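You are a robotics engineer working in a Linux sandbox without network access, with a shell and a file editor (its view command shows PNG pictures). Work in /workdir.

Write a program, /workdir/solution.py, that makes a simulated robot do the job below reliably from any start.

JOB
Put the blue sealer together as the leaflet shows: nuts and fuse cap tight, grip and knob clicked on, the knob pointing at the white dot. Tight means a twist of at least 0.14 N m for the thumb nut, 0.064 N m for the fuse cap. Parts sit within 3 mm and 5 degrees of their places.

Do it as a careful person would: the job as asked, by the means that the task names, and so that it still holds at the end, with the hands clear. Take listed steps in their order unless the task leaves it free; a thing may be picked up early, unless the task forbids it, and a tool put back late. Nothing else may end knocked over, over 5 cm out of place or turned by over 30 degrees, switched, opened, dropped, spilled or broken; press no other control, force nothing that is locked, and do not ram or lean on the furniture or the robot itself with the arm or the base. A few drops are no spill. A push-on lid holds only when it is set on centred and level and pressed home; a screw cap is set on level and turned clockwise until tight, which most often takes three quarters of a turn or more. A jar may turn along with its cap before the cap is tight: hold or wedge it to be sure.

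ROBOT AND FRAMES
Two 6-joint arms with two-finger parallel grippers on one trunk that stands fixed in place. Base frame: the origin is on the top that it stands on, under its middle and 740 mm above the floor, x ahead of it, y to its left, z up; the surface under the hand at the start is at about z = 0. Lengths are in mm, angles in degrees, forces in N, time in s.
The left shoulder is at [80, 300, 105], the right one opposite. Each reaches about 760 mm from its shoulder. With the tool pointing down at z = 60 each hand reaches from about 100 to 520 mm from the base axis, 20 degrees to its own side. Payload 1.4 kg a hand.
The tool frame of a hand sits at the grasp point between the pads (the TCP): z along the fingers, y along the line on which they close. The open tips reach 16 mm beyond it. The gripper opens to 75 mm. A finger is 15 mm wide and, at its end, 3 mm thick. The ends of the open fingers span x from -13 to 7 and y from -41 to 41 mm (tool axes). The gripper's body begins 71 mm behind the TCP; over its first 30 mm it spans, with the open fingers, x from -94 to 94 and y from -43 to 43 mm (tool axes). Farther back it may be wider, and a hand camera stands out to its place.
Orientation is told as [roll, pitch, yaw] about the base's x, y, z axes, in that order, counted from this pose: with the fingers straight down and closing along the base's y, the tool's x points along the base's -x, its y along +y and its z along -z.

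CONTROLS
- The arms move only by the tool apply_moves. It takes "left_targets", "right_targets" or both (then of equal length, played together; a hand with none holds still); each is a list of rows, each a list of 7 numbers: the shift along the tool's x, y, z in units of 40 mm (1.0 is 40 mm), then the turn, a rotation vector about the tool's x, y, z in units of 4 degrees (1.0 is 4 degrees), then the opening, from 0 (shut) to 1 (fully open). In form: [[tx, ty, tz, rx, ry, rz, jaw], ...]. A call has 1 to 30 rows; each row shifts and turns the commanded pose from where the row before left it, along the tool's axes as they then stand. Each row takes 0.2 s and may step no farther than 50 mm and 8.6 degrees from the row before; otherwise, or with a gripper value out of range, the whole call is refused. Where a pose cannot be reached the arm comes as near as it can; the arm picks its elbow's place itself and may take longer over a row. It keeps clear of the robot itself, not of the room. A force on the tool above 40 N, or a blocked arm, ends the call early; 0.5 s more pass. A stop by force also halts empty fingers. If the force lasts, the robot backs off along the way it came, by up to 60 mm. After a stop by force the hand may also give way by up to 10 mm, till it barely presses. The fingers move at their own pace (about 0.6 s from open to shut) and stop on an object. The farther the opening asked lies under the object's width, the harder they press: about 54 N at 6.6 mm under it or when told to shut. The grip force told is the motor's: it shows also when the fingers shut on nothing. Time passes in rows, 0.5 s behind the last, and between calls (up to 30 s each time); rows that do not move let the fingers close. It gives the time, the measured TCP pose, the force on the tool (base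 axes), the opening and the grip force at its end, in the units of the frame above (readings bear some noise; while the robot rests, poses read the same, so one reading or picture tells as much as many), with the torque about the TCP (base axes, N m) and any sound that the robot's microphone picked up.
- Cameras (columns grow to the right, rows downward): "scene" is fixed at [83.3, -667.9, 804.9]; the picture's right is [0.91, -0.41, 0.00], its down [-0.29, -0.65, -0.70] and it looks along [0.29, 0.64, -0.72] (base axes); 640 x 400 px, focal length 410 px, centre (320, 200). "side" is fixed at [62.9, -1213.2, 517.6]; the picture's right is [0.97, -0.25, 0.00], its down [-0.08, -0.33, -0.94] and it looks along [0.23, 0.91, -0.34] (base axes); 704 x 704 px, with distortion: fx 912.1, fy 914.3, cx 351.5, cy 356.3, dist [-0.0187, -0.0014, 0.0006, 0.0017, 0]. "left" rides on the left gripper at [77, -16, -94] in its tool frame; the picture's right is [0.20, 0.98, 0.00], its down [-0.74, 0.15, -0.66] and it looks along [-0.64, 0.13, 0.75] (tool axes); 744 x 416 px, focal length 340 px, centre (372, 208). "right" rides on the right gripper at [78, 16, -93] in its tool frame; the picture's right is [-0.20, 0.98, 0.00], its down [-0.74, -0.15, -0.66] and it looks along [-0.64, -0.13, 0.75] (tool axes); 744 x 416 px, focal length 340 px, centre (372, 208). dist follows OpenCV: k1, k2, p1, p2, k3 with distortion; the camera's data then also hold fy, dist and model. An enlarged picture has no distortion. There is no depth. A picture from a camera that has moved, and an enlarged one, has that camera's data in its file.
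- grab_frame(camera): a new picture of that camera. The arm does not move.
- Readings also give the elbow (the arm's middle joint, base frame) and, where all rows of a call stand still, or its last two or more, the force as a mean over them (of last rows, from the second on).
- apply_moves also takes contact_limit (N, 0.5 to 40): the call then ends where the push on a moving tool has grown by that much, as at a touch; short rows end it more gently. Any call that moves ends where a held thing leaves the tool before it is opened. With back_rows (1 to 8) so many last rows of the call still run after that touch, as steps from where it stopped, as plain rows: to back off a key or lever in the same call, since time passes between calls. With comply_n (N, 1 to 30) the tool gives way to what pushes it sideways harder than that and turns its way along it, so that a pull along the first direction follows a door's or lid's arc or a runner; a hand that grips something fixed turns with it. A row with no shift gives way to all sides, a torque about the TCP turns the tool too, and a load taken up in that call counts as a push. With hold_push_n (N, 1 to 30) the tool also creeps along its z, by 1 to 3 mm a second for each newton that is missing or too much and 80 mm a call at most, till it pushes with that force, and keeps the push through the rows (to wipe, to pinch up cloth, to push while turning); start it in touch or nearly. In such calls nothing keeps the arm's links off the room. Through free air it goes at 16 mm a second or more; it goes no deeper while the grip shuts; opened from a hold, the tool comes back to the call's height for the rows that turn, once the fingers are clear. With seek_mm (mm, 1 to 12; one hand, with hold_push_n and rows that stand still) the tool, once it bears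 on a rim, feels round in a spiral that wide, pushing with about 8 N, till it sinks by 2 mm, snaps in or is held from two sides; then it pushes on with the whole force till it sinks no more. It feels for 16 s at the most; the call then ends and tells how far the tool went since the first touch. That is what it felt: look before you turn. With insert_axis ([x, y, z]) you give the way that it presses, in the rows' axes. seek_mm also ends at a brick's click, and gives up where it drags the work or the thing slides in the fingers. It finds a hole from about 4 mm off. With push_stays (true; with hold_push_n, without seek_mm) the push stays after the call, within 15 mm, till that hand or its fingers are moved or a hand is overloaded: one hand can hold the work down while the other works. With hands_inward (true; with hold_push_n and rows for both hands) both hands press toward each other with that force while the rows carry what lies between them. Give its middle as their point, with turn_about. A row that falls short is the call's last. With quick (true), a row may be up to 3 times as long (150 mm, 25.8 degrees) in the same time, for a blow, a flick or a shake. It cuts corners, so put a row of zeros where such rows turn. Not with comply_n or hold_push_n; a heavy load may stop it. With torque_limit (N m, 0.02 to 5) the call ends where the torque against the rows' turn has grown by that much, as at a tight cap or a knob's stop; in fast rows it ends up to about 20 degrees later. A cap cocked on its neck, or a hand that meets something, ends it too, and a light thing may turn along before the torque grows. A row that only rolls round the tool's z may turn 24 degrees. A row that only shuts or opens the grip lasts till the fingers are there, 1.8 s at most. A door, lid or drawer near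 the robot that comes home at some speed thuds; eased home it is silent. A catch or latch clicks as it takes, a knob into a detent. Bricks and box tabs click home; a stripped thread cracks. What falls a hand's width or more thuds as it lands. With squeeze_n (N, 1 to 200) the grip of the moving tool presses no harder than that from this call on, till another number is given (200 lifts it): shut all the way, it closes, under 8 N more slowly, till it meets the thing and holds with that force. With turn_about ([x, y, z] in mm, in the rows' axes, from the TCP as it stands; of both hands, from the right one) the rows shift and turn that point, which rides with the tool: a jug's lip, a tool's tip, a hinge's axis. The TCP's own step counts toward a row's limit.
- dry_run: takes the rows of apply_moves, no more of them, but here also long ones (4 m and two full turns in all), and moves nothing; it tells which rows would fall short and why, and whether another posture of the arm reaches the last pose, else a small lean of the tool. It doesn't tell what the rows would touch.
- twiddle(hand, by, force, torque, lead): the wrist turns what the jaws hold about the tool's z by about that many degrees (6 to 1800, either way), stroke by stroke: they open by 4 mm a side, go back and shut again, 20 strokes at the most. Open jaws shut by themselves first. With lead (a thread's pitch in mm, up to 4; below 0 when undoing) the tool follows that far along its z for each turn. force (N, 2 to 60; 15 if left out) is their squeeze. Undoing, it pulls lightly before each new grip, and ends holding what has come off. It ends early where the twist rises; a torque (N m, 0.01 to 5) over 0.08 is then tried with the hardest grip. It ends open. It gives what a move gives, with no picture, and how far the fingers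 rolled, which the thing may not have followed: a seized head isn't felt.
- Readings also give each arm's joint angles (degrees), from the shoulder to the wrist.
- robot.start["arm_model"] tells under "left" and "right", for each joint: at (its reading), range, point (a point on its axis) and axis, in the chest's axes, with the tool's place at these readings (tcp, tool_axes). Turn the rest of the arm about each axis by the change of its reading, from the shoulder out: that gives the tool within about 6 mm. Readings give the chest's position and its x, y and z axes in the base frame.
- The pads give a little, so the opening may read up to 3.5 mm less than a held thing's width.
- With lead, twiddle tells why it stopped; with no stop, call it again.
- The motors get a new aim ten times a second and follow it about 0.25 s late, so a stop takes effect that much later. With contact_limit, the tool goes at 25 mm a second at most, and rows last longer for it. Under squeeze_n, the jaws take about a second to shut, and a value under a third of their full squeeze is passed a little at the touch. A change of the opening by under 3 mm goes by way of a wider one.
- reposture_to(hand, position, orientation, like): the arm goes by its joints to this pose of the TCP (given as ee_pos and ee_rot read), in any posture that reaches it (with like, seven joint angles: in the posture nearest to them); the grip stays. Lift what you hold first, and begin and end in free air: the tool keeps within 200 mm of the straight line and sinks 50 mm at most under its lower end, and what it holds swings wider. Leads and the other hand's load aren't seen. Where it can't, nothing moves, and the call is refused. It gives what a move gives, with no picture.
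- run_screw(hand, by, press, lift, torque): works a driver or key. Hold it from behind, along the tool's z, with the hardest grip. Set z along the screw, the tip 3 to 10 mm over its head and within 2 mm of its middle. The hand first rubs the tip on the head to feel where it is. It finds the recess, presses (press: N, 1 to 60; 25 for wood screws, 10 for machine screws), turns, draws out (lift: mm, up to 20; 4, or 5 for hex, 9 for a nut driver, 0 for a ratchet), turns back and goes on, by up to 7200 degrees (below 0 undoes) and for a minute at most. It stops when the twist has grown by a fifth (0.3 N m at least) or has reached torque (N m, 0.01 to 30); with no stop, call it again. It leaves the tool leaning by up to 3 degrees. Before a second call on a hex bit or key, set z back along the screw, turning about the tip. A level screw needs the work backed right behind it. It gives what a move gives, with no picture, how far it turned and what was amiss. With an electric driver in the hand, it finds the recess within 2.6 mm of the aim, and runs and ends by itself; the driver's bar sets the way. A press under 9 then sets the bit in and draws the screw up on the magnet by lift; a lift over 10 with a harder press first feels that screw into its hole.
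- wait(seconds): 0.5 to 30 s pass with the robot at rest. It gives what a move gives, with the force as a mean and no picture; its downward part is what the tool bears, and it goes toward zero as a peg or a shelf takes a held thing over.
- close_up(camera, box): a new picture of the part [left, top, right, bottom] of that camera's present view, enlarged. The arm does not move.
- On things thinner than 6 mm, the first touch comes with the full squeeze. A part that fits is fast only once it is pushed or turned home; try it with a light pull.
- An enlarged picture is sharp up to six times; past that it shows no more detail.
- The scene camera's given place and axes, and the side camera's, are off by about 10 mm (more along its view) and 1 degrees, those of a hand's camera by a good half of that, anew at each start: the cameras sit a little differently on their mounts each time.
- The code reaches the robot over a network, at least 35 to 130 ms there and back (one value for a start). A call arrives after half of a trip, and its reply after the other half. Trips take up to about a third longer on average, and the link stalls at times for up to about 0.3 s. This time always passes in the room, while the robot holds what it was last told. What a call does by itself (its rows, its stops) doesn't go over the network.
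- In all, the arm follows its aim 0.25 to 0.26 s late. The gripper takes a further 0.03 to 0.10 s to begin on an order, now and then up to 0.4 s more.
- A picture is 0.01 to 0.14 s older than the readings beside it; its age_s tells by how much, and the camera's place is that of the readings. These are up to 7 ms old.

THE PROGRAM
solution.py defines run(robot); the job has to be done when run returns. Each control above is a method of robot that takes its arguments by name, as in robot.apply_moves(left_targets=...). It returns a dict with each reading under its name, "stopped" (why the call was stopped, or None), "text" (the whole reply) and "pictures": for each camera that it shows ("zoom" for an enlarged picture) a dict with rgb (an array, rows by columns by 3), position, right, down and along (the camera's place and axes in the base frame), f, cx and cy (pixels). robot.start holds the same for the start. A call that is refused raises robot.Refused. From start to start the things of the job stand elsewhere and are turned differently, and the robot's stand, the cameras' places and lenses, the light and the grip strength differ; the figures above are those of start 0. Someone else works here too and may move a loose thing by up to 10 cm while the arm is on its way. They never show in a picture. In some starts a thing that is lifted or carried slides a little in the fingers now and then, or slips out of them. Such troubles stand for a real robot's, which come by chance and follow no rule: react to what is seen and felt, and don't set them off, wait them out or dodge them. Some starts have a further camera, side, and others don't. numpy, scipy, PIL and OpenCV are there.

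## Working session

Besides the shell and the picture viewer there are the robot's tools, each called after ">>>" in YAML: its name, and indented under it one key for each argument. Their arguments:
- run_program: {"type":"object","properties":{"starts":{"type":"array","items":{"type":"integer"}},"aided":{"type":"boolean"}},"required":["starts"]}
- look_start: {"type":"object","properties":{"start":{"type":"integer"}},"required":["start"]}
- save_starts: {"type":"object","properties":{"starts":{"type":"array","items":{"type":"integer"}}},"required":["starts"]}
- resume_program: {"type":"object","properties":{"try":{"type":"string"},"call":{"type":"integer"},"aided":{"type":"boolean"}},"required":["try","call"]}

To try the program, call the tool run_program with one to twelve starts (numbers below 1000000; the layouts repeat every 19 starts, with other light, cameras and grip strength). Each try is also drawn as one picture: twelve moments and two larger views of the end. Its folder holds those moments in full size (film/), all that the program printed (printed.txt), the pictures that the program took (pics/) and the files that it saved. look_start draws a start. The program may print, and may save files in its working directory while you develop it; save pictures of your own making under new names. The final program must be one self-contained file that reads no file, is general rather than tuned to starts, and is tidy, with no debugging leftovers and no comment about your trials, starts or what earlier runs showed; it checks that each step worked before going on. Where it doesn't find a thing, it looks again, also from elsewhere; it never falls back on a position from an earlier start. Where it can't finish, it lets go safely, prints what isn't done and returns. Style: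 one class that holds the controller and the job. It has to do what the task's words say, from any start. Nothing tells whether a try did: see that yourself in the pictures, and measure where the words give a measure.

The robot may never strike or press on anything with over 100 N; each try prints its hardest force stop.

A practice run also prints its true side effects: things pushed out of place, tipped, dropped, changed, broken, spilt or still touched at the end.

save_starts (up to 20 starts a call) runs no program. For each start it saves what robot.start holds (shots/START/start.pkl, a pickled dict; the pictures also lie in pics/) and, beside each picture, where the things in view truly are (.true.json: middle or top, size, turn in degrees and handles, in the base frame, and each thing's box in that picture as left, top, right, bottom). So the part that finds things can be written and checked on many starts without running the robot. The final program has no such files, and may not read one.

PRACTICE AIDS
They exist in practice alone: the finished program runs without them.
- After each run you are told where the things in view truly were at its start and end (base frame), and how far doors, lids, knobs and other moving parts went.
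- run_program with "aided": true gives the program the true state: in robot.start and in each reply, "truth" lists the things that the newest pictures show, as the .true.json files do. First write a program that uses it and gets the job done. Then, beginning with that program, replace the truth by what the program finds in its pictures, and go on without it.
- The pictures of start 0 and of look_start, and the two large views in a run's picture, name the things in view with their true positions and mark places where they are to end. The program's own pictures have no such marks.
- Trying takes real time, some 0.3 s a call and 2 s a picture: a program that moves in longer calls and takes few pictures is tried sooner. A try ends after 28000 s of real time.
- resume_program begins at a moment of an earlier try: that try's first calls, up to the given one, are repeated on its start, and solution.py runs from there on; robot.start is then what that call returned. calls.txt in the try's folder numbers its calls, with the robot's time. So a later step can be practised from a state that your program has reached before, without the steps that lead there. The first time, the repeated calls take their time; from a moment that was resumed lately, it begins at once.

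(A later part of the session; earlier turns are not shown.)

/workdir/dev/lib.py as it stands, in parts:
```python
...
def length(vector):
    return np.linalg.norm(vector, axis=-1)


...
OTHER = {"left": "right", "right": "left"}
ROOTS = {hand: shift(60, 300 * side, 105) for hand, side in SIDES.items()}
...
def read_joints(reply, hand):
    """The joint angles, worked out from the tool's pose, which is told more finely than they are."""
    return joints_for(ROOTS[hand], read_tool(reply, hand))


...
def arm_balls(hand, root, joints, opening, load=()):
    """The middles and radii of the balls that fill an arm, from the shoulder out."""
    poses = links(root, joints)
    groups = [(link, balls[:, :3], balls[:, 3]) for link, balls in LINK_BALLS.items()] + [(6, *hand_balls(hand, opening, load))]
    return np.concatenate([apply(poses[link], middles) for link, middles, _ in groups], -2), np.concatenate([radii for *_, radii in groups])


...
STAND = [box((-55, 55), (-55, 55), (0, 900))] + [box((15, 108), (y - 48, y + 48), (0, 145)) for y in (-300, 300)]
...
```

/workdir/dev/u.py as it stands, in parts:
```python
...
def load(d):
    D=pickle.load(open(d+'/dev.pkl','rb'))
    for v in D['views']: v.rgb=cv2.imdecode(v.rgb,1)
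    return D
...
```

```bash
cd /workdir; cat src/h_fit.py; cat dev/harness.py dev/drops.py dev/x10.py dev/mk.sh
```

```text
    # -------- fitting

    def line_up(self, hand, goal):
        """Brings the load just in front of its place, and tells how far."""
        part = self.load[hand]
        for attempt in range(3):
            self.arrive(hand, self.tool_for(hand, goal, part.kind.entry + 3), 0.8, apply(part.in_hand, part.kind.balls[:, :3]))
            short, aside = self.measure(hand, goal)
            if aside < 1 + 0.3 * attempt:
                break
        return short

    def wiggle(self, hand, tool, middle, way, arm=np.inf):
        """Feels round in a spiral about a pose of the tool, across a way and, with an `arm`, turning about `middle`."""
        count = np.arange(1, 29)
        size = np.interp(count, [0, 22, 28], [1, 4.5, 0])
        first = unit(np.cross(way, (1, 0, 0)))
        across = np.outer(size * np.cos(0.8 * count), first) + np.outer(size * np.sin(0.8 * count), np.cross(way, first))
        tools = shift(*(middle + across).T) @ turn(Z, np.degrees(size * np.sin(0.5 * count) / arm)) @ shift(*-middle) @ tool
        self.steer(hand, [self.posture(hand, pose) for pose in (*tools, tool)])

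    def advance(self, hand, goal, short):
        """Moves the load in, a little at a time, and feels round where it is held up. Tells whether it got in."""
        part, snags, snagged = self.load[hand], 0, False
        kind, way = part.kind, self.base[:3, :3] @ part.kind.way
        while snags < 3:
            depth = max(min(short, kind.entry + 3) - (6 if snagged else 10), kind.drop - 1.5)
            self.glide(hand, self.tool_for(hand, goal, depth), pace=2)
            if snagged:
                self.wiggle(hand, self.tool_for(hand, goal, depth), place_of(self.base @ goal), way, 100 if kind.long and way[Z] > 0.5 else np.inf)
            before, (short, aside) = short, self.measure(hand, goal)
            if part.clicked or short < min(kind.entry - 1.6, kind.drop + kind.play + 0.8) and aside < 2.5:
                return True
            snagged = short > before - 2.5 or short > depth + 4
            snags += snagged
        return False

    def insert(self, hand, goal):
        """Brings the load into its place, as far as it is to be held."""
        part = self.load[hand]
        kind = part.kind
        if not self.at_place(kind, apply(self.tool(hand) @ part.in_hand, kind.middle)[0], goal):
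            self.go(hand, self.posture(hand, shift(z=16) @ self.tool_for(hand, goal, kind.entry + 5)))
        self.watch(OTHER[hand], kind, self.base @ shift(*(kind.entry + 3) * kind.way) @ goal)
        short = self.measure(hand, goal)[0]
        for _ in range(3):
            if short > kind.entry - 1.6:
                short = self.line_up(hand, goal)
            if self.advance(hand, goal, short):
                return self.glide(hand, self.tool_for(hand, goal, kind.drop - 1.5), pace=2.5)
            short = kind.entry + 6
            self.glide(hand, self.tool_for(hand, goal, short))
        raise Setback(f"the {kind.name} does not go in")

    def press(self, hand, goal):
        """Presses the load down on its place till it clicks, or with about 30 N."""
        part, tool = self.load[hand], self.tool_for(hand, goal, 0)
        for depth in range(5, 80, 5):
            if part.clicked or self.reply[hand + "_wrist_force"][Z] > 30 or (tool - self.tool(hand))[Z, 3] > 8:
                break
            if self.lead(hand, [self.posture(hand, shift(z=-depth) @ tool)] * 2):
                break
            self.note("press", depth, np.array(self.reply[hand + "_wrist_force"]), step_between(tool, self.tool(hand)), self.reply.get("heard"))
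        self.steer(hand, [self.posture(hand, self.tool(hand))] * 2)

    def strokes(self, axis, width):
        """The hand, and the tool's poses about an upright axis, for the longest and straightest stroke clockwise."""
        yaws, found = np.arange(360, -360, -7.5), []
        for hand in SIDES:
            x, y, _ = place_of(axis) - place_of(self.roots[hand])
            radial = shift(*place_of(axis)) @ turn(Z, np.degrees(np.arctan2(y, x)))
            for outward, tilt in grid([0, 5, 10, 15], [0, -10, 10, -20, 20, -30, 30]):
                tools = radial @ turn(Y, -outward) @ turn(Z, yaws) @ turn(Y, tilt) @ DOWN @ shift(z=4 - TIP)
                free = np.isfinite(self.toil(hand, tools, 8 * UP))
                if free.any():
                    free[free] = self.clearance(hand, joints_for(self.roots[hand], tools[free]), width + 10, (), self.parts, PARKED) > 0
                    run = max(np.split(np.arange(len(yaws)), np.flatnonzero(np.diff(free)) + 1), key=lambda run: free[run].sum())
                    found.append((free[run].sum() / (1 + (outward / 8) ** 2 + (tilt / 20) ** 2), hand, tools[run]))
        worth, hand, tools = max(found, key=lambda option: option[0], default=(0, None, None))
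        if not worth or len(tools) < 6:
            raise Setback("there is no room to turn the hand")
        return hand, tools

    def screw(self, part, goal):
        """Screws a part down, stroke by stroke with a light grip, then tightens it with the hardest."""
        kind = part.kind
        head = shift(z=kind.high[Z] - 3.5)
        hand, tools = self.strokes(self.base @ goal @ head, kind.width)
        tools = inverse(self.base) @ tools
        self.note("strokes", hand, len(tools), np.degrees(np.arccos(-tools[[0, -1], 2, 2].clip(-1, 1))))
        self.park(OTHER[hand])
        at, self.jaw[hand] = len(tools) // 2, kind.width + 11
        self.go(hand, self.posture(hand, self.base @ shift(z=kind.drop + 32) @ tools[at]))
        lift = min(self.inspect(hand, part, goal, False)[0], kind.drop + 1)
        self.jaw[hand] = kind.width + 11
        self.glide(hand, self.base @ shift(z=lift + 22) @ tools[at], pace=10)
        self.arrive(hand, self.base @ shift(z=lift + 10) @ tools[at], 1.3)
        self.glide(hand, self.base @ shift(z=lift) @ tools[at])
        for _ in range(int(3200 / 7.5 / (len(tools) - 1)) + 3):
            postures = np.array([self.posture(hand, tool) for tool in self.base @ shift(z=lift) @ tools])
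            self.steer(hand, [*postures[at:0:-3], postures[0]], quick=True)
            self.sag[hand] += (postures[0] - self.joints(hand)) / 2
            self.grip(hand, 0, squeeze_n=10)
            if abs(self.opening(hand) - kind.width) > 3:
                raise Setback(f"the fingers lost the {kind.name}")
            stopped = self.lead(hand, [*postures[3:-1:3], postures[-1]], torque_limit=0.1 if kind.twist > 0.1 else 0.06, quick=True)
            at = abs(postures[:, 5] - self.joints(hand)[5]).argmin()
            self.note("stroke", at, self.reply[hand + "_torque"][Z], self.opening(hand), apply(inverse(self.base @ goal) @ self.tool(hand), [(0, 0, TIP)])[0], stopped and stopped[20:60], self.reply.get("heard"))
            lift = max(0.0, lift - at * 7.5 / 360 * 0.8)
            self.grip(hand, kind.width + 11)
            if stopped and "torque" in stopped:
                self.steer(hand, [*postures[at:0:-3], postures[0]], quick=True)
                tight = self.tighten(hand, postures, kind.twist)
                at = abs(postures[:, 5] - self.joints(hand)[5]).argmin()
                if tight:
                    self.back_off(hand)
                    return hand
                self.grip(hand, kind.width + 11)
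        raise Setback(f"the {kind.name} does not get tight")

    def tighten(self, hand, postures, twist):
        """Turns on in small steps till the readings, which include the wrist's friction, show well over a twist."""
        self.grip(hand, 0, squeeze_n=200)
        twists, wanted = [0.0], 0.07 + 1.6 * twist
        for share in np.arange(0.3, min(len(postures) - 1, 64 * twist), 2 * twist):
            posture = postures[int(share)] + share % 1 * (postures[int(share) + 1] - postures[int(share)])
            self.steer(hand, [posture] * 2)
            twists.append(self.reply[hand + "_torque"][Z])
            if np.mean(twists[-2:]) > wanted or twists[-1] > 1.3 * wanted:
                self.note("tight", np.round(twists, 2).tolist(), self.reply.get("heard"))
                return True
        self.note("not tight", np.round(twists, 2).tolist())
        return False

    # -------- the steps

    def find_peg(self, goal):
        """The palm grip's place on the pressure arm, which has some play on its hinge."""
        hand = self.gather(GRIP, self.base @ goal @ shift(z=-16))
        views = self.observe(hand, self.surroundings(GRIP, self.base @ goal @ shift(z=-10), 25))
        for view in views:
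            view.blockers = view.blockers[:-1]
        arm = self.base @ goal @ inverse(PEG)
        hinge = arm @ shift(132, 0, 11)
        yaw, pitch = grid(spaced(2.5, 0.15), spaced(1.2, 0.15)).T
        pose, score = self.sight_part(views, LEVER, arm, [hinge @ turn(Z, yaw) @ turn(Y, pitch) @ inverse(hinge)], (1, 3, 2, 0.3, 0.6, 1.2), arm)
        self.note("inspect", LEVER.name, score, step_between(arm, pose), [v.n for v in views], pose, self.base, [likeness(v, LEVER.bodies, pose) for v in views[1::2]])
        if score < 0.3:
            raise Setback("the peg was not made out")
        return shift(*place_of(inverse(self.base) @ pose @ PEG))

    def sits(self, part, short, aside):
        """Whether a part that misses its goal by so much sits as it should before any screwing."""
        kind, allowance = part.kind, min(0.25 * self.setbacks, 1)
        clicked = part.clicked or not kind.clicks or self.setbacks > 2
        return clicked and short < kind.play + (kind.drop if kind.twist else 0) + allowance and aside < 2.2 + allowance

    def rub_in(self, part, goal):
        """Works a clamp strip that lies on its dowels down onto them, since the fingers can't grasp it there."""
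        spot = (40 * np.sign((part.pose[:3, X] @ UP) or 1), 0, part.kind.high[Z])
        spots = apply(part.pose, [spot])
        size, angle = np.linspace(0, 4, 16), np.arange(16) * 1.2
        move = (apply(self.base @ goal, [spot]) - spots) * (1, 1, 0)
        self.rub(part, spots, np.vstack([move + np.c_[size * np.cos(angle), size * np.sin(angle), 0 * size], move]))

    def install(self, kind, goal):
        """Does one step of the leaflet and checks it. An earlier attempt may have left the part at its place."""
        if kind is GRIP:
            goal = self.find_peg(goal)
        part = next((part for part in self.parts if part.kind is kind and part.middle() is not None
                     and length(part.middle() - apply(self.base @ goal, kind.middle)[0]) < kind.entry + 25), None)
        if part is None or not self.sits(part, *self.inspect(self.gather(kind, self.base @ goal), part, goal)):
            if kind is STRIP and part is not None and part.pose is not None and self.setbacks % 3:
                self.rub_in(part, goal)
                hand = self.gather(kind, self.base @ goal)
            else:
                hand, goal = self.fetch(kind, goal, part)
                part = self.load[hand]
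                self.insert(hand, goal)
                if kind.clicks:
                    self.press(hand, goal)
                self.let_go(hand)
            if not self.sits(part, *self.inspect(hand, part, goal)):
                raise Setback(f"the {kind.name} does not sit right")
        if kind.twist and self.inspect(self.screw(part, goal), part, goal, False)[0] > 2.5 + self.setbacks / 2:
            raise Setback(f"the {kind.name} is not down on its seat")
        self.parts.remove(part)
        self.sealer = self.sealer + placed(kind.bodies, goal)

    def recover(self, goal):
        """Brings both hands into free air, and empty, after a setback."""
        for hand in sorted(SIDES, key=lambda hand: self.load[hand] is not None):
            part = self.load[hand]
            if part is None:
                if self.clearance(hand, self.joints(hand), self.opening(hand))[0] < 8:
                    self.back_off(hand)
            elif part.clicked:
                self.let_go(hand)
            else:
                if self.at_place(part.kind, apply(self.tool(hand) @ part.in_hand, part.kind.middle)[0], goal):
                    self.glide(hand, shift(*self.base[:3, :3] @ part.kind.way * (part.kind.entry + 6)) @ self.tool(hand))
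                if self.clearance(hand, self.joints(hand), self.opening(hand), self.load_balls(hand))[0] < 8:
                    self.glide(hand, shift(z=25) @ self.tool(hand))
                self.put_away(hand)
        if self.base_lost:
            self.relocate_base()

    def persist(self, action, goal, tries):
        """Tries an action again and again till it works, and tells whether it did."""
        for self.setbacks in range(tries):
            try:
                if self.setbacks:
                    self.recover(goal)
                action()
                return True
            except (Setback, ValueError) as setback:
                print(f"Setback: {setback}")
                self.note("setback", repr(setback))
        return False

    def clear_away(self, goal):
        self.recover(goal)
        for hand in SIDES:
            self.jaw[hand] = FULL_OPENING
            self.park(hand)

    def assemble(self):
        """Does the whole job, or as much of it as can be done in the leaflet's order."""
        done, goal = 0, SAME
        if self.persist(self.calibrate, goal, 3) and self.persist(self.survey, goal, 3):
            for kind, goal in STEPS:
                if not self.persist(lambda: self.install(kind, goal), goal, 12):
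                    break
                done += 1
        self.persist(lambda: self.clear_away(goal), goal, 4)
        left = ", ".join(kind.name for kind, _ in STEPS[done:])
        print(f"Not done: {left}." if left else "The sealer is put together.")


def run(robot):
    SealerAssembly(robot).assemble()
import pickle, time, traceback
np.set_printoptions(precision=1, suppress=True, linewidth=170)
class Tap:
    def __init__(s, robot): s.robot = robot; s.start = robot.start; s.Refused = robot.Refused; s.n = 0; s.log = []; s.spent = {}
    def __getattr__(s, name):
        def f(**k):
            t = time.time(); r = getattr(s.robot, name)(**k); s.n += 1
            s.spent[name] = s.spent.get(name, 0) + time.time() - t
            s.log.append((name, k, {a: b for a, b in r.items() if a not in ('pictures',)}))
            return r
        return f
def packed(v):
    w = SimpleNamespace(**vars(v))
    if w.rgb.ndim == 3: w.rgb = cv2.imencode('.jpg', v.rgb, [cv2.IMWRITE_JPEG_QUALITY, 96, cv2.IMWRITE_JPEG_SAMPLING_FACTOR, cv2.IMWRITE_JPEG_SAMPLING_FACTOR_444])[1]
    return w
class Dev(SealerAssembly):
    views = []; notes = []
    def look(s, *a, **k):
        v = super().look(*a, **k); s.views.append(v); v.n = s.robot.n
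        if len(s.views) > 9 and not any(s.views[-9] is w for w in s.survey_views): s.views[-9] = packed(s.views[-9])
        return v
    def note(s, *w): s.notes.append((s.robot.n, s.reply['time'], *w))
    def dump(s):
        out = [packed(v) for v in s.views]
        pickle.dump(dict(notes=s.notes, fixtures=s.fixtures, limits=s.limits, parts=[(p.kind.name, p.pose) for p in s.parts], views=out, log=s.robot.log, offsets=s.offsets, roots=s.roots, mount=s.mount, base=s.base, start={k: v for k, v in s.robot.start.items()}), open('dev.pkl', 'wb'))
SHARED = {k.name: k for k, _ in STEPS} | dict(BOARD=BOARD, LEAFLET=LEAFLET)
class Pk(pickle.Pickler):
    def persistent_id(s, o): return next((n for n, k in SHARED.items() if k is o), None)
class Un(pickle.Unpickler):
    def persistent_load(s, n): return SHARED[n]
def checkpoint(s, **more):
    d = {k: v for k, v in vars(s).items() if k not in ('robot', 'survey_views', 'parts', 'load')}
    d['parts'] = [vars(p) for p in s.parts]; d['load'] = {h: None if p is None else s.parts.index(p) for h, p in s.load.items()}
    d['reply'] = {k: v for k, v in s.reply.items() if k != 'pictures'}
    Pk(open(f'state{s.robot.n}.pkl', 'wb')).dump((d, {**s.robot.start, 'pictures': {h: s.robot.start['pictures'][h] for h in SIDES}}, more, s.robot.n)); s.note('checkpoint', s.robot.n)
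def restore(robot):
    import glob
    for f in sorted(glob.glob('/workdir/runs/*/state*.pkl'))[::-1]:
        d, start, more, n = Un(open(f, 'rb')).load()
        if all(abs(np.subtract(d['reply'][h + '_ee_pos'], robot.start[h + '_ee_pos'])).max() < 6 for h in SIDES) and abs(d['reply']['time'] - robot.start['time']) < 20: break
    else: raise SystemError('no state')
    tap = Tap(robot); tap.start = start; tap.n = n; s = Dev(tap); vars(s).update(d); s.parts = [Part(**p) for p in d['parts']]
    s.load = {h: None if i is None else s.parts[i] for h, i in d['load'].items()}; s.more = more; s.reply = robot.start; return s
def run(robot):
    s = restore(robot) if robot.start['time'] > 1 else Dev(Tap(robot)); t = time.time()
    try: experiment(s)
    except Exception: traceback.print_exc()
    print('sim', round(s.reply['time']), 'cpu', round(time.process_time()), 'real', round(time.time() - t), {k: round(v) for k, v in s.robot.spent.items()}, 'calls', s.robot.n)
    s.dump()
def cached(s):
    import glob
    for f in sorted(glob.glob('/workdir/dev/cache/*.pkl')):
        D = pickle.load(open(f, 'rb'))
        if D['key'] == list(s.robot.start['left_ee_pos']) + list(s.robot.start['right_ee_pos']): break
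    else:
        s.number = -1; s.calibrate(); s.survey(); return
    s.number = int(f.split('/')[-1][:-4])
    for hand in SIDES: s.play(hand, [shift(z=25) @ s.aim[hand]]); s.park(hand)
    s.offsets, s.mount, s.roots, s.base, s.limits = D['offsets'], D['mount'], D['roots'], D['base'], D['limits']; s.limits[0, 2] = 0
    s.fixtures = [({2: LEAFLET, 6: BOARD}[n], p) for n, p in D['fixtures']]; s.first_mount = dict(s.mount)
    for p, (n, pose) in zip(s.parts, D['parts']): p.pose = pose
def dropping(s, plan):
    """plan: {step index: 't' or 'b'}; the load is let fall on the way once"""
    insert = s.insert; rng = np.random.default_rng(s.number + 100)
    def f(hand, goal):
        where = plan.pop(s.step, None)
        if where:
            part = s.load[hand]; there = s.tool_for(hand, goal, 0)
            for _ in range(300):
                if where == 'b': t = shift(*rng.normal(size=2) * 14, part.kind.entry + rng.uniform(8, 30)) @ there
                else:
                    t = s.tool(hand).copy(); t[:3, 3] += np.r_[(place_of(there) - place_of(t))[:2] * rng.uniform(0, .7) + rng.normal(size=2) * 25, rng.uniform(15, 60)]
                    if s.gaps(place_of(t)[None] * [1, 1, 0], 0, s.parts, False)[0] < 10: continue
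                t = t @ nudge([0, 0, 0, *rng.normal(size=3) * (5 if where == 'b' else 16)]); j = joints_for(s.roots[hand], t)
                if s.leeway(hand, j) > 6 and s.clearance(hand, j, s.opening(hand) + 10, s.load_balls(hand))[0] > 5: break
            s.go(hand, j); w = s.opening(hand); s.grip(hand, w + 12); s.note('dropped', part.kind.name, where, place_of(s.tool(hand))); s.grip(hand, 0)
        return insert(hand, goal)
    s.insert = f
class Enough(Exception): pass
def steps(s, which, tries=4, most=280):
    look = s.look
    def f(*a, **k):
        if s.reply['time'] > s.until: raise Enough
        return look(*a, **k)
    s.look = f
    for s.step in which:
        kind, goal = STEPS[s.step]; t = time.process_time(); s.until = s.reply['time'] + most
        try: ok = s.persist(lambda: s.install(kind, goal), goal, tries)
        except Enough: ok = None
        except Exception: traceback.print_exc(); ok = None
        print('==', kind.name, ok, round(s.reply['time']), round(time.process_time() - t), flush=True)
        s.until = 1e9; s.note('done', kind.name, ok)
        if not ok: s.setbacks = 0; s.persist(lambda: s.recover(goal), goal, 1)
DROPS = {8: {0: 't', 1: 't', 2: 'b', 4: 'b'}, 12: {2: 't', 3: 't', 4: 't', 5: 't', 6: 'b'}, 13: {9: 't', 10: 't', 11: 't', 12: 't'},
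         15: {9: 'b', 10: 'b', 11: 'b', 12: 'b'}, 17: {0: 'b', 1: 'b', 2: 't', 13: 't'}, 10: {2: 't', 10: 't', 11: 't', 13: 'b', 14: 't'}}
def experiment(s):
    cached(s)
    if s.number in DROPS:
        plan = dict(DROPS[s.number]); dropping(s, plan); screw = s.screw
        s.screw = lambda part, goal: (_ for _ in ()).throw(StopIteration)
        install = s.install
        def f(kind, goal):
            try: install(kind, goal)
            except StopIteration:
                part = min((p for p in s.parts if p.kind is kind and p.pose is not None), key=lambda p: length(p.middle() - place_of(s.base @ goal)))
                s.parts.remove(part); s.sealer = s.sealer + placed(kind.bodies, shift(z=kind.drop) @ goal)
        s.install = f
        which = set(plan) | ({4, 12} if 13 in plan or 12 in plan else set())
        steps(s, sorted(which), 3, 230)
    else:
        steps(s, [4, 9, 10, 11, 12, 13, 14] if s.number >= 0 else [4, 5, 6, 7, 12, 13, 14], 3)
cd /workdir/dev; cat harness.py "$@" > /tmp/x.py; python build.py /tmp/x.py; python -m py_compile /workdir/solution.py
```

```bash
cd /workdir/dev; cat n.py r.py u.py; ls; ls ../runs | tail -20
```

```text
from u import *
np.set_printoptions(precision=1)
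def notes(D,a=0,b=1e9,skip=()):
    arr=[]
    for n in D['notes']:
        if not a<=n[0]<=b or n[2] in skip or n[2] in KINDS: continue
        if n[2]=='arrive':
            if n[3]==0: arr.append('|')
            arr.append(f'{n[4]:.1f}');continue
        if arr: print('   arr',' '.join(arr));arr=[]
        if n[2]=='misses': print('    miss',np.round(n[3:5],1),n[5]);continue
        if n[2]=='table' and n[3] is None: continue
        print(n[0],round(n[1]),*[(round(float(x),2) if isinstance(x,float) else [round(float(y),2) for y in x] if isinstance(x,list) else x) for x in n[2:] if not(isinstance(x,np.ndarray) and x.ndim>1 or isinstance(x,list) and isinstance(x[0],int) or x is None)])
KINDS={k.name:k for k,_ in STEPS}
def pic(D,n,scale=1,which=(1,3)):
    V={v.n:v for v in D['views']};poses=[x for x in n[4:] if isinstance(x,np.ndarray) and x.ndim==2]
    if n[2]=='before': return [overlay(V[n[6]],[(KINDS[n[3]].bodies,poses[0])],scale)]
    return [overlay(V[k],[(BASE,poses[1]),(KINDS[n[3]].bodies,poses[0])],scale) for j,k in enumerate(n[6]) if j in which]
def span(D,name,k=0):
    ends=[0]+[n[0] for n in D['notes'] if n[2]=='done'];names=[n[3] for n in D['notes'] if n[2]=='done']
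    i=[j for j,x in enumerate(names) if name in x][k];return ends[i]+1,ends[i+1]
def get(r,i): return load(f'/tmp/fake{i}') if r==0 else load([d for d in runs(r) if sno(d)==i][0])
def show(D,ns,name='s',scale=1,cols=2,which=(1,3)):
    sheet([im for n in D['notes'] if n[2] in('load','inspect','before') and n[0] in ns for im in pic(D,n,1,which)],cols,name,scale)

def calls(D,a,b,off=0):
    for i,(name,k,r) in enumerate(D['log'],1+off):
        if a<=i<=b and name=='apply_moves':
            h='left' if 'left_targets' in k else 'right'
            print(i,h[0],len(k[h+'_targets']),r['time'],r[h+'_ee_pos'],r[h+'_ee_rot'],r[h+'_wrist_force'],r[h+'_grip_width'],r[h+'_grasp_force'],r.get('heard') or '',(r['stopped'] or '')[:70],[x for x in r if 'reach' in x] or '')
if __name__=='__main__':
    D=get(int(sys.argv[1]),int(sys.argv[2]));A=sys.argv[3:]
    a,b=(0,1e9) if not A else map(int,A[:2]) if A[0].isdigit() else span(D,A[0],int((A+[0])[1]));notes(D,a,b,('base',))
from n import *
np.set_printoptions(precision=1)
def tr(D,n,name,near=None,back=14):
    out=[]
    for k in range(n-1,max(n-back,0),-1):
        out+=[t for t in D['log'][k][2].get('truth') or [] if name==t['name']]
        if out and (near is None or min(length(np.subtract(t['centre'],near)) for t in out)<30): break
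    if not out: return None
    t=out[0] if near is None else min(out,key=lambda t:length(np.subtract(t['centre'],near)))
    return t
def ts(t): return '-' if t is None else f"T{np.int32(t['centre']).tolist()} y{t['yaw']:.0f} t{t['tilt']}"
def story(D,a,b):
    cands=[]
    for n in D['notes']:
        if not a<=n[0]<=b: continue
        k=n[2]
        if k in KINDS: cands.append(n);continue
        if cands: print(cands[0][0],' cand',*[f"{np.int32(c[3]).tolist()}{c[4]:.2f}{'x' if c[5]<=-3 else ''}" for c in cands[:3]]);cands=[]
        if k=='examined': print(n[0],round(n[1]),'exam',np.round(n[4],2).tolist(),n[7],n[8],ts(tr(D,n[0],n[3],n[7])))
        elif k=='before': m=apply(n[7],KINDS[n[3]].middle)[0];print(n[0],' before',round(n[4],2),m,ts(tr(D,n[0],n[3],m)))
        elif k=='gripped': print(n[0],' gripped',n[4],n[5][:3])
        elif k=='plan': print(n[0],' plan',n[4],round(n[5],1),'final' if n[6] else 'aside','PASS' if n[7] else '',round(np.degrees(np.arccos(min(n[8],1)))),'rough' if n[9] else '')
        elif k=='table' and n[3] is not None: print(n[0],' table',round(n[3],1),round(n[4],1))
        elif k=='inspect': print(n[0],' inspect',round(n[4],2),n[5])
        elif k=='passing': print(n[0],' passing',round(n[4],2),n[5])
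        elif k in('setback','dropped','done'): print(n[0],round(n[1]),k.upper(),*n[3:])
if __name__=='__main__':
    D=get(int(sys.argv[1]),int(sys.argv[2]))
    for nm in sys.argv[3:]:
        nm,_,k=nm.partition(':');a,b=span(D,nm,int(k or 0));d=[n[0] for n in D['notes'] if a<=n[0]<=b and n[2] in('dropped','setback')];story(D,d[0] if d else a,b)
import glob,pickle,sys,time,json
import numpy as np,cv2
from PIL import Image
from lib import *
from util import last,run as rundir,pics,sheet
np.set_printoptions(precision=2,suppress=True,linewidth=170)
def campose(p):
    u,_,v=np.linalg.svd(np.array([p['right'],p['down'],p['along']]).T)
    M=shift(*p['position']);M[:3,:3]=u@v;return M
def overlay(view,items,scale=1,gamma=0.7):
    im=(255*(view.rgb/255)**gamma).astype(np.uint8)
    if scale!=1: im=cv2.resize(im,None,fx=scale,fy=scale,interpolation=cv2.INTER_CUBIC)
    for bodies,pose in items:
        o=outline(view,bodies,pose)
        if not len(o.points): continue
        g,s,_=match(trace(o,3),pose,0.8)
        for p,w in zip(o.pixels,s):
            q=((p+.5)*scale-.5).round().astype(int)
            im[q[1]:q[1]+2,q[0]:q[0]+2]=(0,255,0) if w>.5 else (255,0,0)
    return im
def start(i): return pickle.load(open(f'/workdir/shots/{i}/start.pkl','rb'))
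from scipy.spatial import cKDTree
def calibrate(make,par,free,groups,reach=(5,3,2.5),slack=(20,20,20,10,10,10),prior=2.0,show=True):
    """groups: list of [views,pose,guess]; make(par,key) with key=view.key (same within group unless split)"""
    par0=dict(par)
    for rc in reach:
        cache={}
        def models(key):
            if key not in cache: cache[key]=[make(par,key)]+[make({**par,k:par[k]+0.1},key) for k in free]
            return cache[key]
        H=np.eye(len(free))/prior**2;b=np.array([par0[k]-par[k] for k in free])/prior**2;sc=[];keep=[]
        for g in groups:
            rows=[]
            for v in g[0]:
                model,*alts=models(getattr(v,'key',None))
                o=outline(v,model,g[1])
                if not len(o.points): continue
                gap,sure,ch=match(trace(o,int(rc*1.5+1)),g[1],rc/2.5);J=np.zeros((len(gap),len(free)));eye=place_of(inverse(g[1])@v.camera)
                for k,alt in enumerate(alts):
                    for i in np.unique(o.owner):
                        a,m=alt[i],model[i]
                        if a.planes.shape==m.planes.shape and np.allclose(a.planes,m.planes) and a.soft==m.soft: continue
                        sel=o.owner==i;P=edges_of(a,eye,v.focal,0.7)[0]
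                        q=P[cKDTree(P).query(o.points[sel])[1]]
                        J[sel,k]=((project(v,apply(g[1],q))-o.pixels[sel])*o.normals[sel]).sum(1)/0.1
                rows.append((gap,sure*o.weights/4,ch,J,sure))
            gap,w,ch,J,su=(np.concatenate(x) for x in zip(*rows));sc.append(su.mean())
            K=np.diag(1/np.square(slack));A=np.linalg.inv(ch.T*w@ch+K);Bm=J.T*w@ch;c=ch.T@(w*gap)-K@step_between(g[2],g[1])
            H+=J.T*w@J-Bm@A@Bm.T;b+=J.T@(w*gap)-Bm@A@c;keep.append((A,Bm,c))
        d=np.linalg.solve(H,b)
        for g,(A,Bm,c) in zip(groups,keep): g[1]=g[1]@nudge(A@(c-Bm.T@d))
        for k,x in zip(free,d): par[k]+=x
    sd=np.sqrt(np.diag(np.linalg.inv(H)))
    if show: print(' '.join(f'{k}={par[k]:.2f}({s:.2f})' for k,s in zip(free,sd)));print('scores',np.round(sc,2))
    return par
def load(d):
    D=pickle.load(open(d+'/dev.pkl','rb'))
    for v in D['views']: v.rgb=cv2.imdecode(v.rgb,1)
    return D
def runs(*ns): return sorted([d for n in ns for d in rundir(n)],key=lambda d:int(d.split('start')[1]))
def sno(d): return int(d.split('start')[1])
def truth(i):
    sys.path.insert(0,'/workdir');from truth_tab import things
    return things(i%19)
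def true_base(i):
    t=[t for t in truth(i) if t['name']=='sealer base'][0];return shift(*t['centre'][:2])@turn(Z,t['yaw'])@shift(-20,24,50)
def survey(i):
    d,off,mount,roots,base=pickle.load(open('/workdir/dev/cal.pkl','rb'))[i];D=load(d)
    class R: start=D['start']
    s=SealerAssembly(R);s.offsets,s.mount,s.roots,s.base=off,mount,roots,base;V=D['views'][4:]
    for v in V:
        L=links(roots[v.hand],v.read+off[v.hand]);v.camera=L[6]@mount[v.hand];v.blockers=[(hand_bodies(75),L[6],1.5),(LINK_BODIES[1],L[1],0)]+v.blockers[2:]
    return s,V
def mosaic(V,z=0,area=((0,800),(-600,900)),sc=1.5):
    xs,ys=np.arange(*area[0],sc)[::-1],np.arange(*area[1],sc)[::-1];cells=grid(xs,ys,[z]).reshape(len(xs),len(ys),3);A=0;W=1e-30
    for v in V:
        c=cells[::4,::4];d=place_of(v.camera)-c;w=in_sight(v,c.reshape(-1,3)).reshape(c.shape[:2])*(unit(d)[...,2].clip(0))**12
        w=cv2.resize(cv2.erode(w,np.ones((2,2))),(len(ys),len(xs)))[...,None];A=A+w*sample(v.rgb,project(v,cells));W=W+w
    return (A/W).astype(np.uint8)
def revive(d):
    D=load(d)
    class R: start=D['start']
    s=SealerAssembly(R);s.offsets,s.mount,s.roots,s.base,s.limits=D['offsets'],D['mount'],D['roots'],D['base'],D['limits'];s.first_mount=dict(s.mount)
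    s.fixtures=[({2:LEAFLET,6:BOARD}.get(len(b),b),p) for b,p in D['fixtures']]
    for p,(n,pose) in zip(s.parts,D['parts']): p.pose=pose
    return s,D
__pycache__
a.py
acq.py
armerr.py
armerr2.py
armerr7.pkl
base5.pkl
base7.pkl
build.py
c1.py
c2.py
c3.py
c4.py
cache
cal.pkl
cal_base.py
cal_base2.py
cal_base3.py
cal_base4.py
cal_finger.py
cal_parts.py
calib.py
cams5.pkl
d1.py
d2.py
drops.py
ed.py
f1.py
f2.py
fake.py
fr.py
g.py
harness.py
j1.py
k1.py
k2.py
k3.py
k4.py
kin.py
lf.py
lib.py
mk.sh
mkcache.py
models.py
n.py
p1.py
p2.py
q.py
r.py
rob.py
room.pkl
sight.pkl
src_020
t.py
t1.py
t2.py
t3.py
top.py
tri.py
tri2.py
u.py
util.py
vis.py
x1.py
x10.py
x2.py
x3.py
x4.py
x5.py
x6.py
x7.py
x8.py
x9.py
018_start0
019_start0
020_start0
020_start10
020_start13
020_start16
020_start3
020_start5
021_start0
021_start10
021_start12
021_start13
021_start15
021_start16
021_start17
021_start2
021_start3
021_start5
021_start8
021_start9
```

```bash
cd /workdir/dev; export OMP_NUM_THREADS=1; cat > o.py <<'E'
import pickle, glob, sys
from lib import *
np.set_printoptions(precision=1, suppress=True, linewidth=200)
for f in sorted(glob.glob(f'/workdir/runs/{sys.argv[1]}_start*/dev.pkl')):
    D = pickle.load(open(f,'rb'))
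    for i,(name,k,r) in enumerate(D['log']):
        keys = [key for key in r if 'out of reach' in key]
        if keys:
            hand = 'left' if 'left_targets' in k else 'right'
            print(f.split('/')[-2], i+1, hand, len(k[hand+'_targets']), read_joints(D['log'][i-1][2],hand) if 'left_ee_pos' in D['log'][i-1][2] else None, '->', read_joints(r,hand), np.array(r[hand+'_ee_pos']), [(key[:170], str(r[key])[:150]) for key in keys])
E
python o.py 021 | cut -c1-520 | head -50
```

```text
021_start0 562 left 29 [ -67.8   30.6  -15.3  -24.2   10.5 -114.6] -> [ -67.7   30.5  -15.3  -24.2   10.4 -114.6] [298.6 -99.6 101.1] [('left hand out of reach, approached as far as the arm can', 'row 7 (row 7: the arm would meet the other arm; short by 5.0 mm and 1.0 degrees)')]
021_start0 567 left 4 None -> [ -67.7   30.5  -15.2  -24.3   10.4 -114.6] [298.6 -99.5 101.1] [('left hand out of reach, approached as far as the arm can', 'row 1 (row 1: the arm would meet the other arm; short by 9.0 mm and 2.0 degrees)')]
021_start10 456 left 3 None -> [-12.  -29.1  48.9 -30.8  -6.5 -30.3] [208.3 271.7  64.4] [('left hand out of reach, approached as far as the arm can', "row 1 (row 1: the arm would meet the robot's body; short by 4.0 mm and 1.0 degrees)")]
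021_start13 3 right 1 [  0.5  26.2 -18.1  -6.9   0.4  -0.7] -> [  0.6  26.5 -22.8  -2.5   0.4  -0.7] [ 396.9 -294.4  146.2] [('right hand out of reach, approached as far as the arm can', 'row 1 (row 1: joint 4 at its end (1 is at the shoulder); short by 5.0 mm and 0.0 degrees)')]
021_start13 147 left 3 None -> [-77.4  41.5 -26.5 -18.9  -9.1  91.1] [  92.6 -167.9   66.5] [('left hand out of reach, approached as far as the arm can', "row 3 (row 3: the arm would meet the robot's body; short by 6.0 mm and 0.0 degrees)")]
021_start13 148 left 5 [-77.4  41.5 -26.5 -18.9  -9.1  91.1] -> [-78.   40.7 -24.8 -20.3  -8.8  90.9] [  88.7 -166.8   64.9] [('left hand out of reach, approached as far as the arm can', "row 1 (row 1: the arm would meet the robot's body; short by 6.0 mm and 2.0 degrees)")]
021_start16 352 left 14 None -> [-42.8 -18.1  42.4 -10.5   9.4 -35.7] [165.9 273.4  91.2] [('left hand out of reach, approached as far as the arm can', "row 13 (row 13: the arm would meet the robot's body; short by 9.0 mm and 6.0 degrees)")]
021_start16 372 left 9 None -> [ 23.3 -22.3  47.2  -9.8 -19.6  47.8] [169.2 252.9  96. ] [('left hand out of reach, approached as far as the arm can', "row 9 (row 9: the arm would meet the robot's body; short by 11.0 mm and 3.0 degrees)")]
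021_start16 374 left 4 None -> [ 18.  -23.6  51.6 -13.5 -18.1  52.1] [159.6 243.5  77.2] [('left hand out of reach, approached as far as the arm can', "row 4 (row 4: the arm would meet the robot's body; short by 6.0 mm and 1.0 degrees)")]
021_start16 375 left 5 [ 18.  -23.6  51.6 -13.5 -18.1  52.1] -> [ 16.1 -23.6  52.8 -15.7 -18.   52.8] [160.2 240.7  70.8] [('left hand out of reach, approached as far as the arm can', "row 1 (row 1: the arm would meet the robot's body; short by 3.0 mm and 1.0 degrees)")]
021_start16 376 left 5 [ 16.1 -23.6  52.8 -15.7 -18.   52.8] -> [ 15.8 -23.7  53.1 -16.  -18.   53.1] [160.  240.1  69.7] [('left hand out of reach, approached as far as the arm can', "row 1 (row 1: the arm would meet the robot's body; short by 15.0 mm and 3.0 degrees)")]
021_start16 384 left 2 None -> [ 22.6 -26.3  46.3 -15.7  -2.8  49.4] [174.9 302.8  78.4] [('left hand out of reach, approached as far as the arm can', "row 2 (row 2: the arm would meet the robot's body; short by 3.0 mm and 0.0 degrees)")]
021_start2 29 left 30 [  9.   55.1 -52.4 -14.7  -3.4 -19.4] -> [ 19.3 -16.1 -63.3 -13.5 -45.6 -48.4] [230.8 258.2 592.4] [('left hand out of reach, approached as far as the arm can', "row 20 (row 20: the arm can't take that pose from this posture; short by 37.0 mm and 5.0 degrees)")]
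021_start9 235 left 24 [-20.8  59.  -52.5 -33.3 -27.2 -38.6] -> [ 49.3 -42.4  62.5 -60.3   3.    7.1] [197.3 464.6  60.3] [('left hand out of reach, approached as far as the arm can', "row 23 (row 23: the arm would meet the robot's body; short by 20.0 mm and 5.0 degrees)")]
021_start9 241 left 3 [ 32.7 -55.1  72.1 -46.8  27.8  33.7] -> [ 30.3 -57.1  71.2 -43.2  29.3  35.7] [144.4 417.7  27.4] [('left hand out of reach, approached as far as the arm can', "row 2 (row 2: the arm would meet the robot's body; short by 8.0 mm and 0.0 degrees)")]
021_start9 243 left 5 [ 30.2 -57.   70.9 -42.9  29.6  36.4] -> [ 30.2 -57.   70.9 -42.9  29.6  36.4] [144.4 417.8  28.8] [('left hand out of reach, approached as far as the arm can', "row 1 (row 1: the arm would meet the robot's body; short by 7.0 mm and 1.0 degrees)")]
021_start9 245 left 5 [ 30.2 -57.3  70.9 -42.9  29.5  36.2] -> [ 30.2 -57.2  70.8 -42.9  29.4  36.2] [144.8 417.9  29.2] [('left hand out of reach, approached as far as the arm can', "row 1 (row 1: the arm would meet the robot's body; short by 6.0 mm and 1.0 degrees)")]
021_start9 430 left 19 None -> [  3.  -37.9 -17.9  -6.4  27.6  46.2] [198.  356.  412.7] [('left hand out of reach, approached as far as the arm can', 'row 9 (row 9: joint 4 at its end (1 is at the shoulder); short by 14.0 mm and 2.0 degrees)')]
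```

```bash
cd /workdir/dev; export OMP_NUM_THREADS=1; cat > o2.py <<'E'
import pickle, glob, sys
from lib import *
np.set_printoptions(precision=1, suppress=True, linewidth=200)
def gapsto(m,r,bodies):
    g=np.full(len(m),1e9)
    for b in bodies:
        beyond=abs(m-b.middle)-b.half
        g=np.minimum(g,length(beyond.clip(0))+beyond.max(1).clip(None,0)-r)
    return g
for f in sorted(glob.glob(f'/workdir/runs/0[12]*_start*/dev.pkl')):
    try: D = pickle.load(open(f,'rb'))
    except Exception: continue
    for i,(name,k,r) in enumerate(D['log']):
        keys = [key for key in r if 'out of reach' in key]
        if keys and 'meet' in r[keys[0]]:
            hand = 'left' if 'left_targets' in k else 'right'
            j=read_joints(r,hand);m,rad=arm_balls(hand,ROOTS[hand],j,r[hand+'_grip_width'])
            m2,rad2=arm_balls(OTHER[hand],ROOTS[OTHER[hand]],read_joints(r,OTHER[hand]),r[OTHER[hand]+'_grip_width'])
            g=gapsto(m[6:],rad[6:],STAND);d=cdist(m[15:],m[:10])-rad[15:,None]-rad[:10];a=np.unravel_index(d.argmin(),d.shape)
            d2=cdist(m,m2)-rad[:,None]-rad2;b=np.unravel_index(d2.argmin(),d2.shape)
            print(f.split('/')[-2], i+1, hand, j, 'stand %.0f (ball %d)'%(g.min(),g.argmin()+6), 'self %.0f'%d.min(),(int(a[0])+15,int(a[1])),'other %.0f'%d2.min(),tuple(map(int,b)),r[keys[0]].split('meet')[1][:14])
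E
python o2.py | cut -c1-220 | head -70
```

```text
020_start16 232 left [-42.7 -18.9  42.4 -11.3  10.  -30.2] stand 19 (ball 23) self 17 (22, 1) other 354 (14, 55)  the robot's b
021_start0 562 left [ -67.7   30.5  -15.3  -24.2   10.4 -114.6] stand 59 (ball 7) self 89 (15, 9) other 11 (14, 57)  the other arm
021_start0 567 left [ -67.7   30.5  -15.2  -24.3   10.4 -114.6] stand 59 (ball 7) self 89 (15, 9) other 11 (14, 57)  the other arm
021_start10 456 left [-12.  -29.1  48.9 -30.8  -6.5 -30.3] stand -6 (ball 22) self 6 (22, 0) other 447 (27, 51)  the robot's b
021_start13 147 left [-77.4  41.5 -26.5 -18.9  -9.1  91.1] stand 19 (ball 7) self 85 (15, 9) other 2 (14, 35)  the robot's b
021_start13 148 left [-78.   40.7 -24.8 -20.3  -8.8  90.9] stand 16 (ball 7) self 86 (15, 9) other 5 (14, 39)  the robot's b
021_start16 352 left [-42.8 -18.1  42.4 -10.5   9.4 -35.7] stand 21 (ball 84) self 28 (22, 1) other 353 (14, 55)  the robot's b
021_start16 372 left [ 23.3 -22.3  47.2  -9.8 -19.6  47.8] stand 19 (ball 55) self 22 (55, 0) other 447 (22, 55)  the robot's b
021_start16 374 left [ 18.  -23.6  51.6 -13.5 -18.1  52.1] stand 15 (ball 26) self 21 (26, 0) other 437 (22, 55)  the robot's b
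021_start16 375 left [ 16.1 -23.6  52.8 -15.7 -18.   52.8] stand 15 (ball 26) self 22 (26, 0) other 435 (22, 55)  the robot's b
021_start16 376 left [ 15.8 -23.7  53.1 -16.  -18.   53.1] stand 15 (ball 26) self 22 (26, 0) other 434 (22, 55)  the robot's b
021_start16 384 left [ 22.6 -26.3  46.3 -15.7  -2.8  49.4] stand 25 (ball 26) self 29 (26, 0) other 464 (22, 55)  the robot's b
021_start9 235 left [ 49.3 -42.4  62.5 -60.3   3.    7.1] stand 11 (ball 22) self 50 (22, 0) other 399 (5, 4)  the robot's b
021_start9 241 left [ 30.3 -57.1  71.2 -43.2  29.3  35.7] stand -1 (ball 22) self 36 (20, 0) other 417 (5, 4)  the robot's b
021_start9 243 left [ 30.2 -57.   70.9 -42.9  29.6  36.4] stand -0 (ball 21) self 36 (20, 0) other 417 (5, 4)  the robot's b
021_start9 245 left [ 30.2 -57.2  70.8 -42.9  29.4  36.2] stand -0 (ball 21) self 36 (20, 0) other 417 (5, 4)  the robot's b
```

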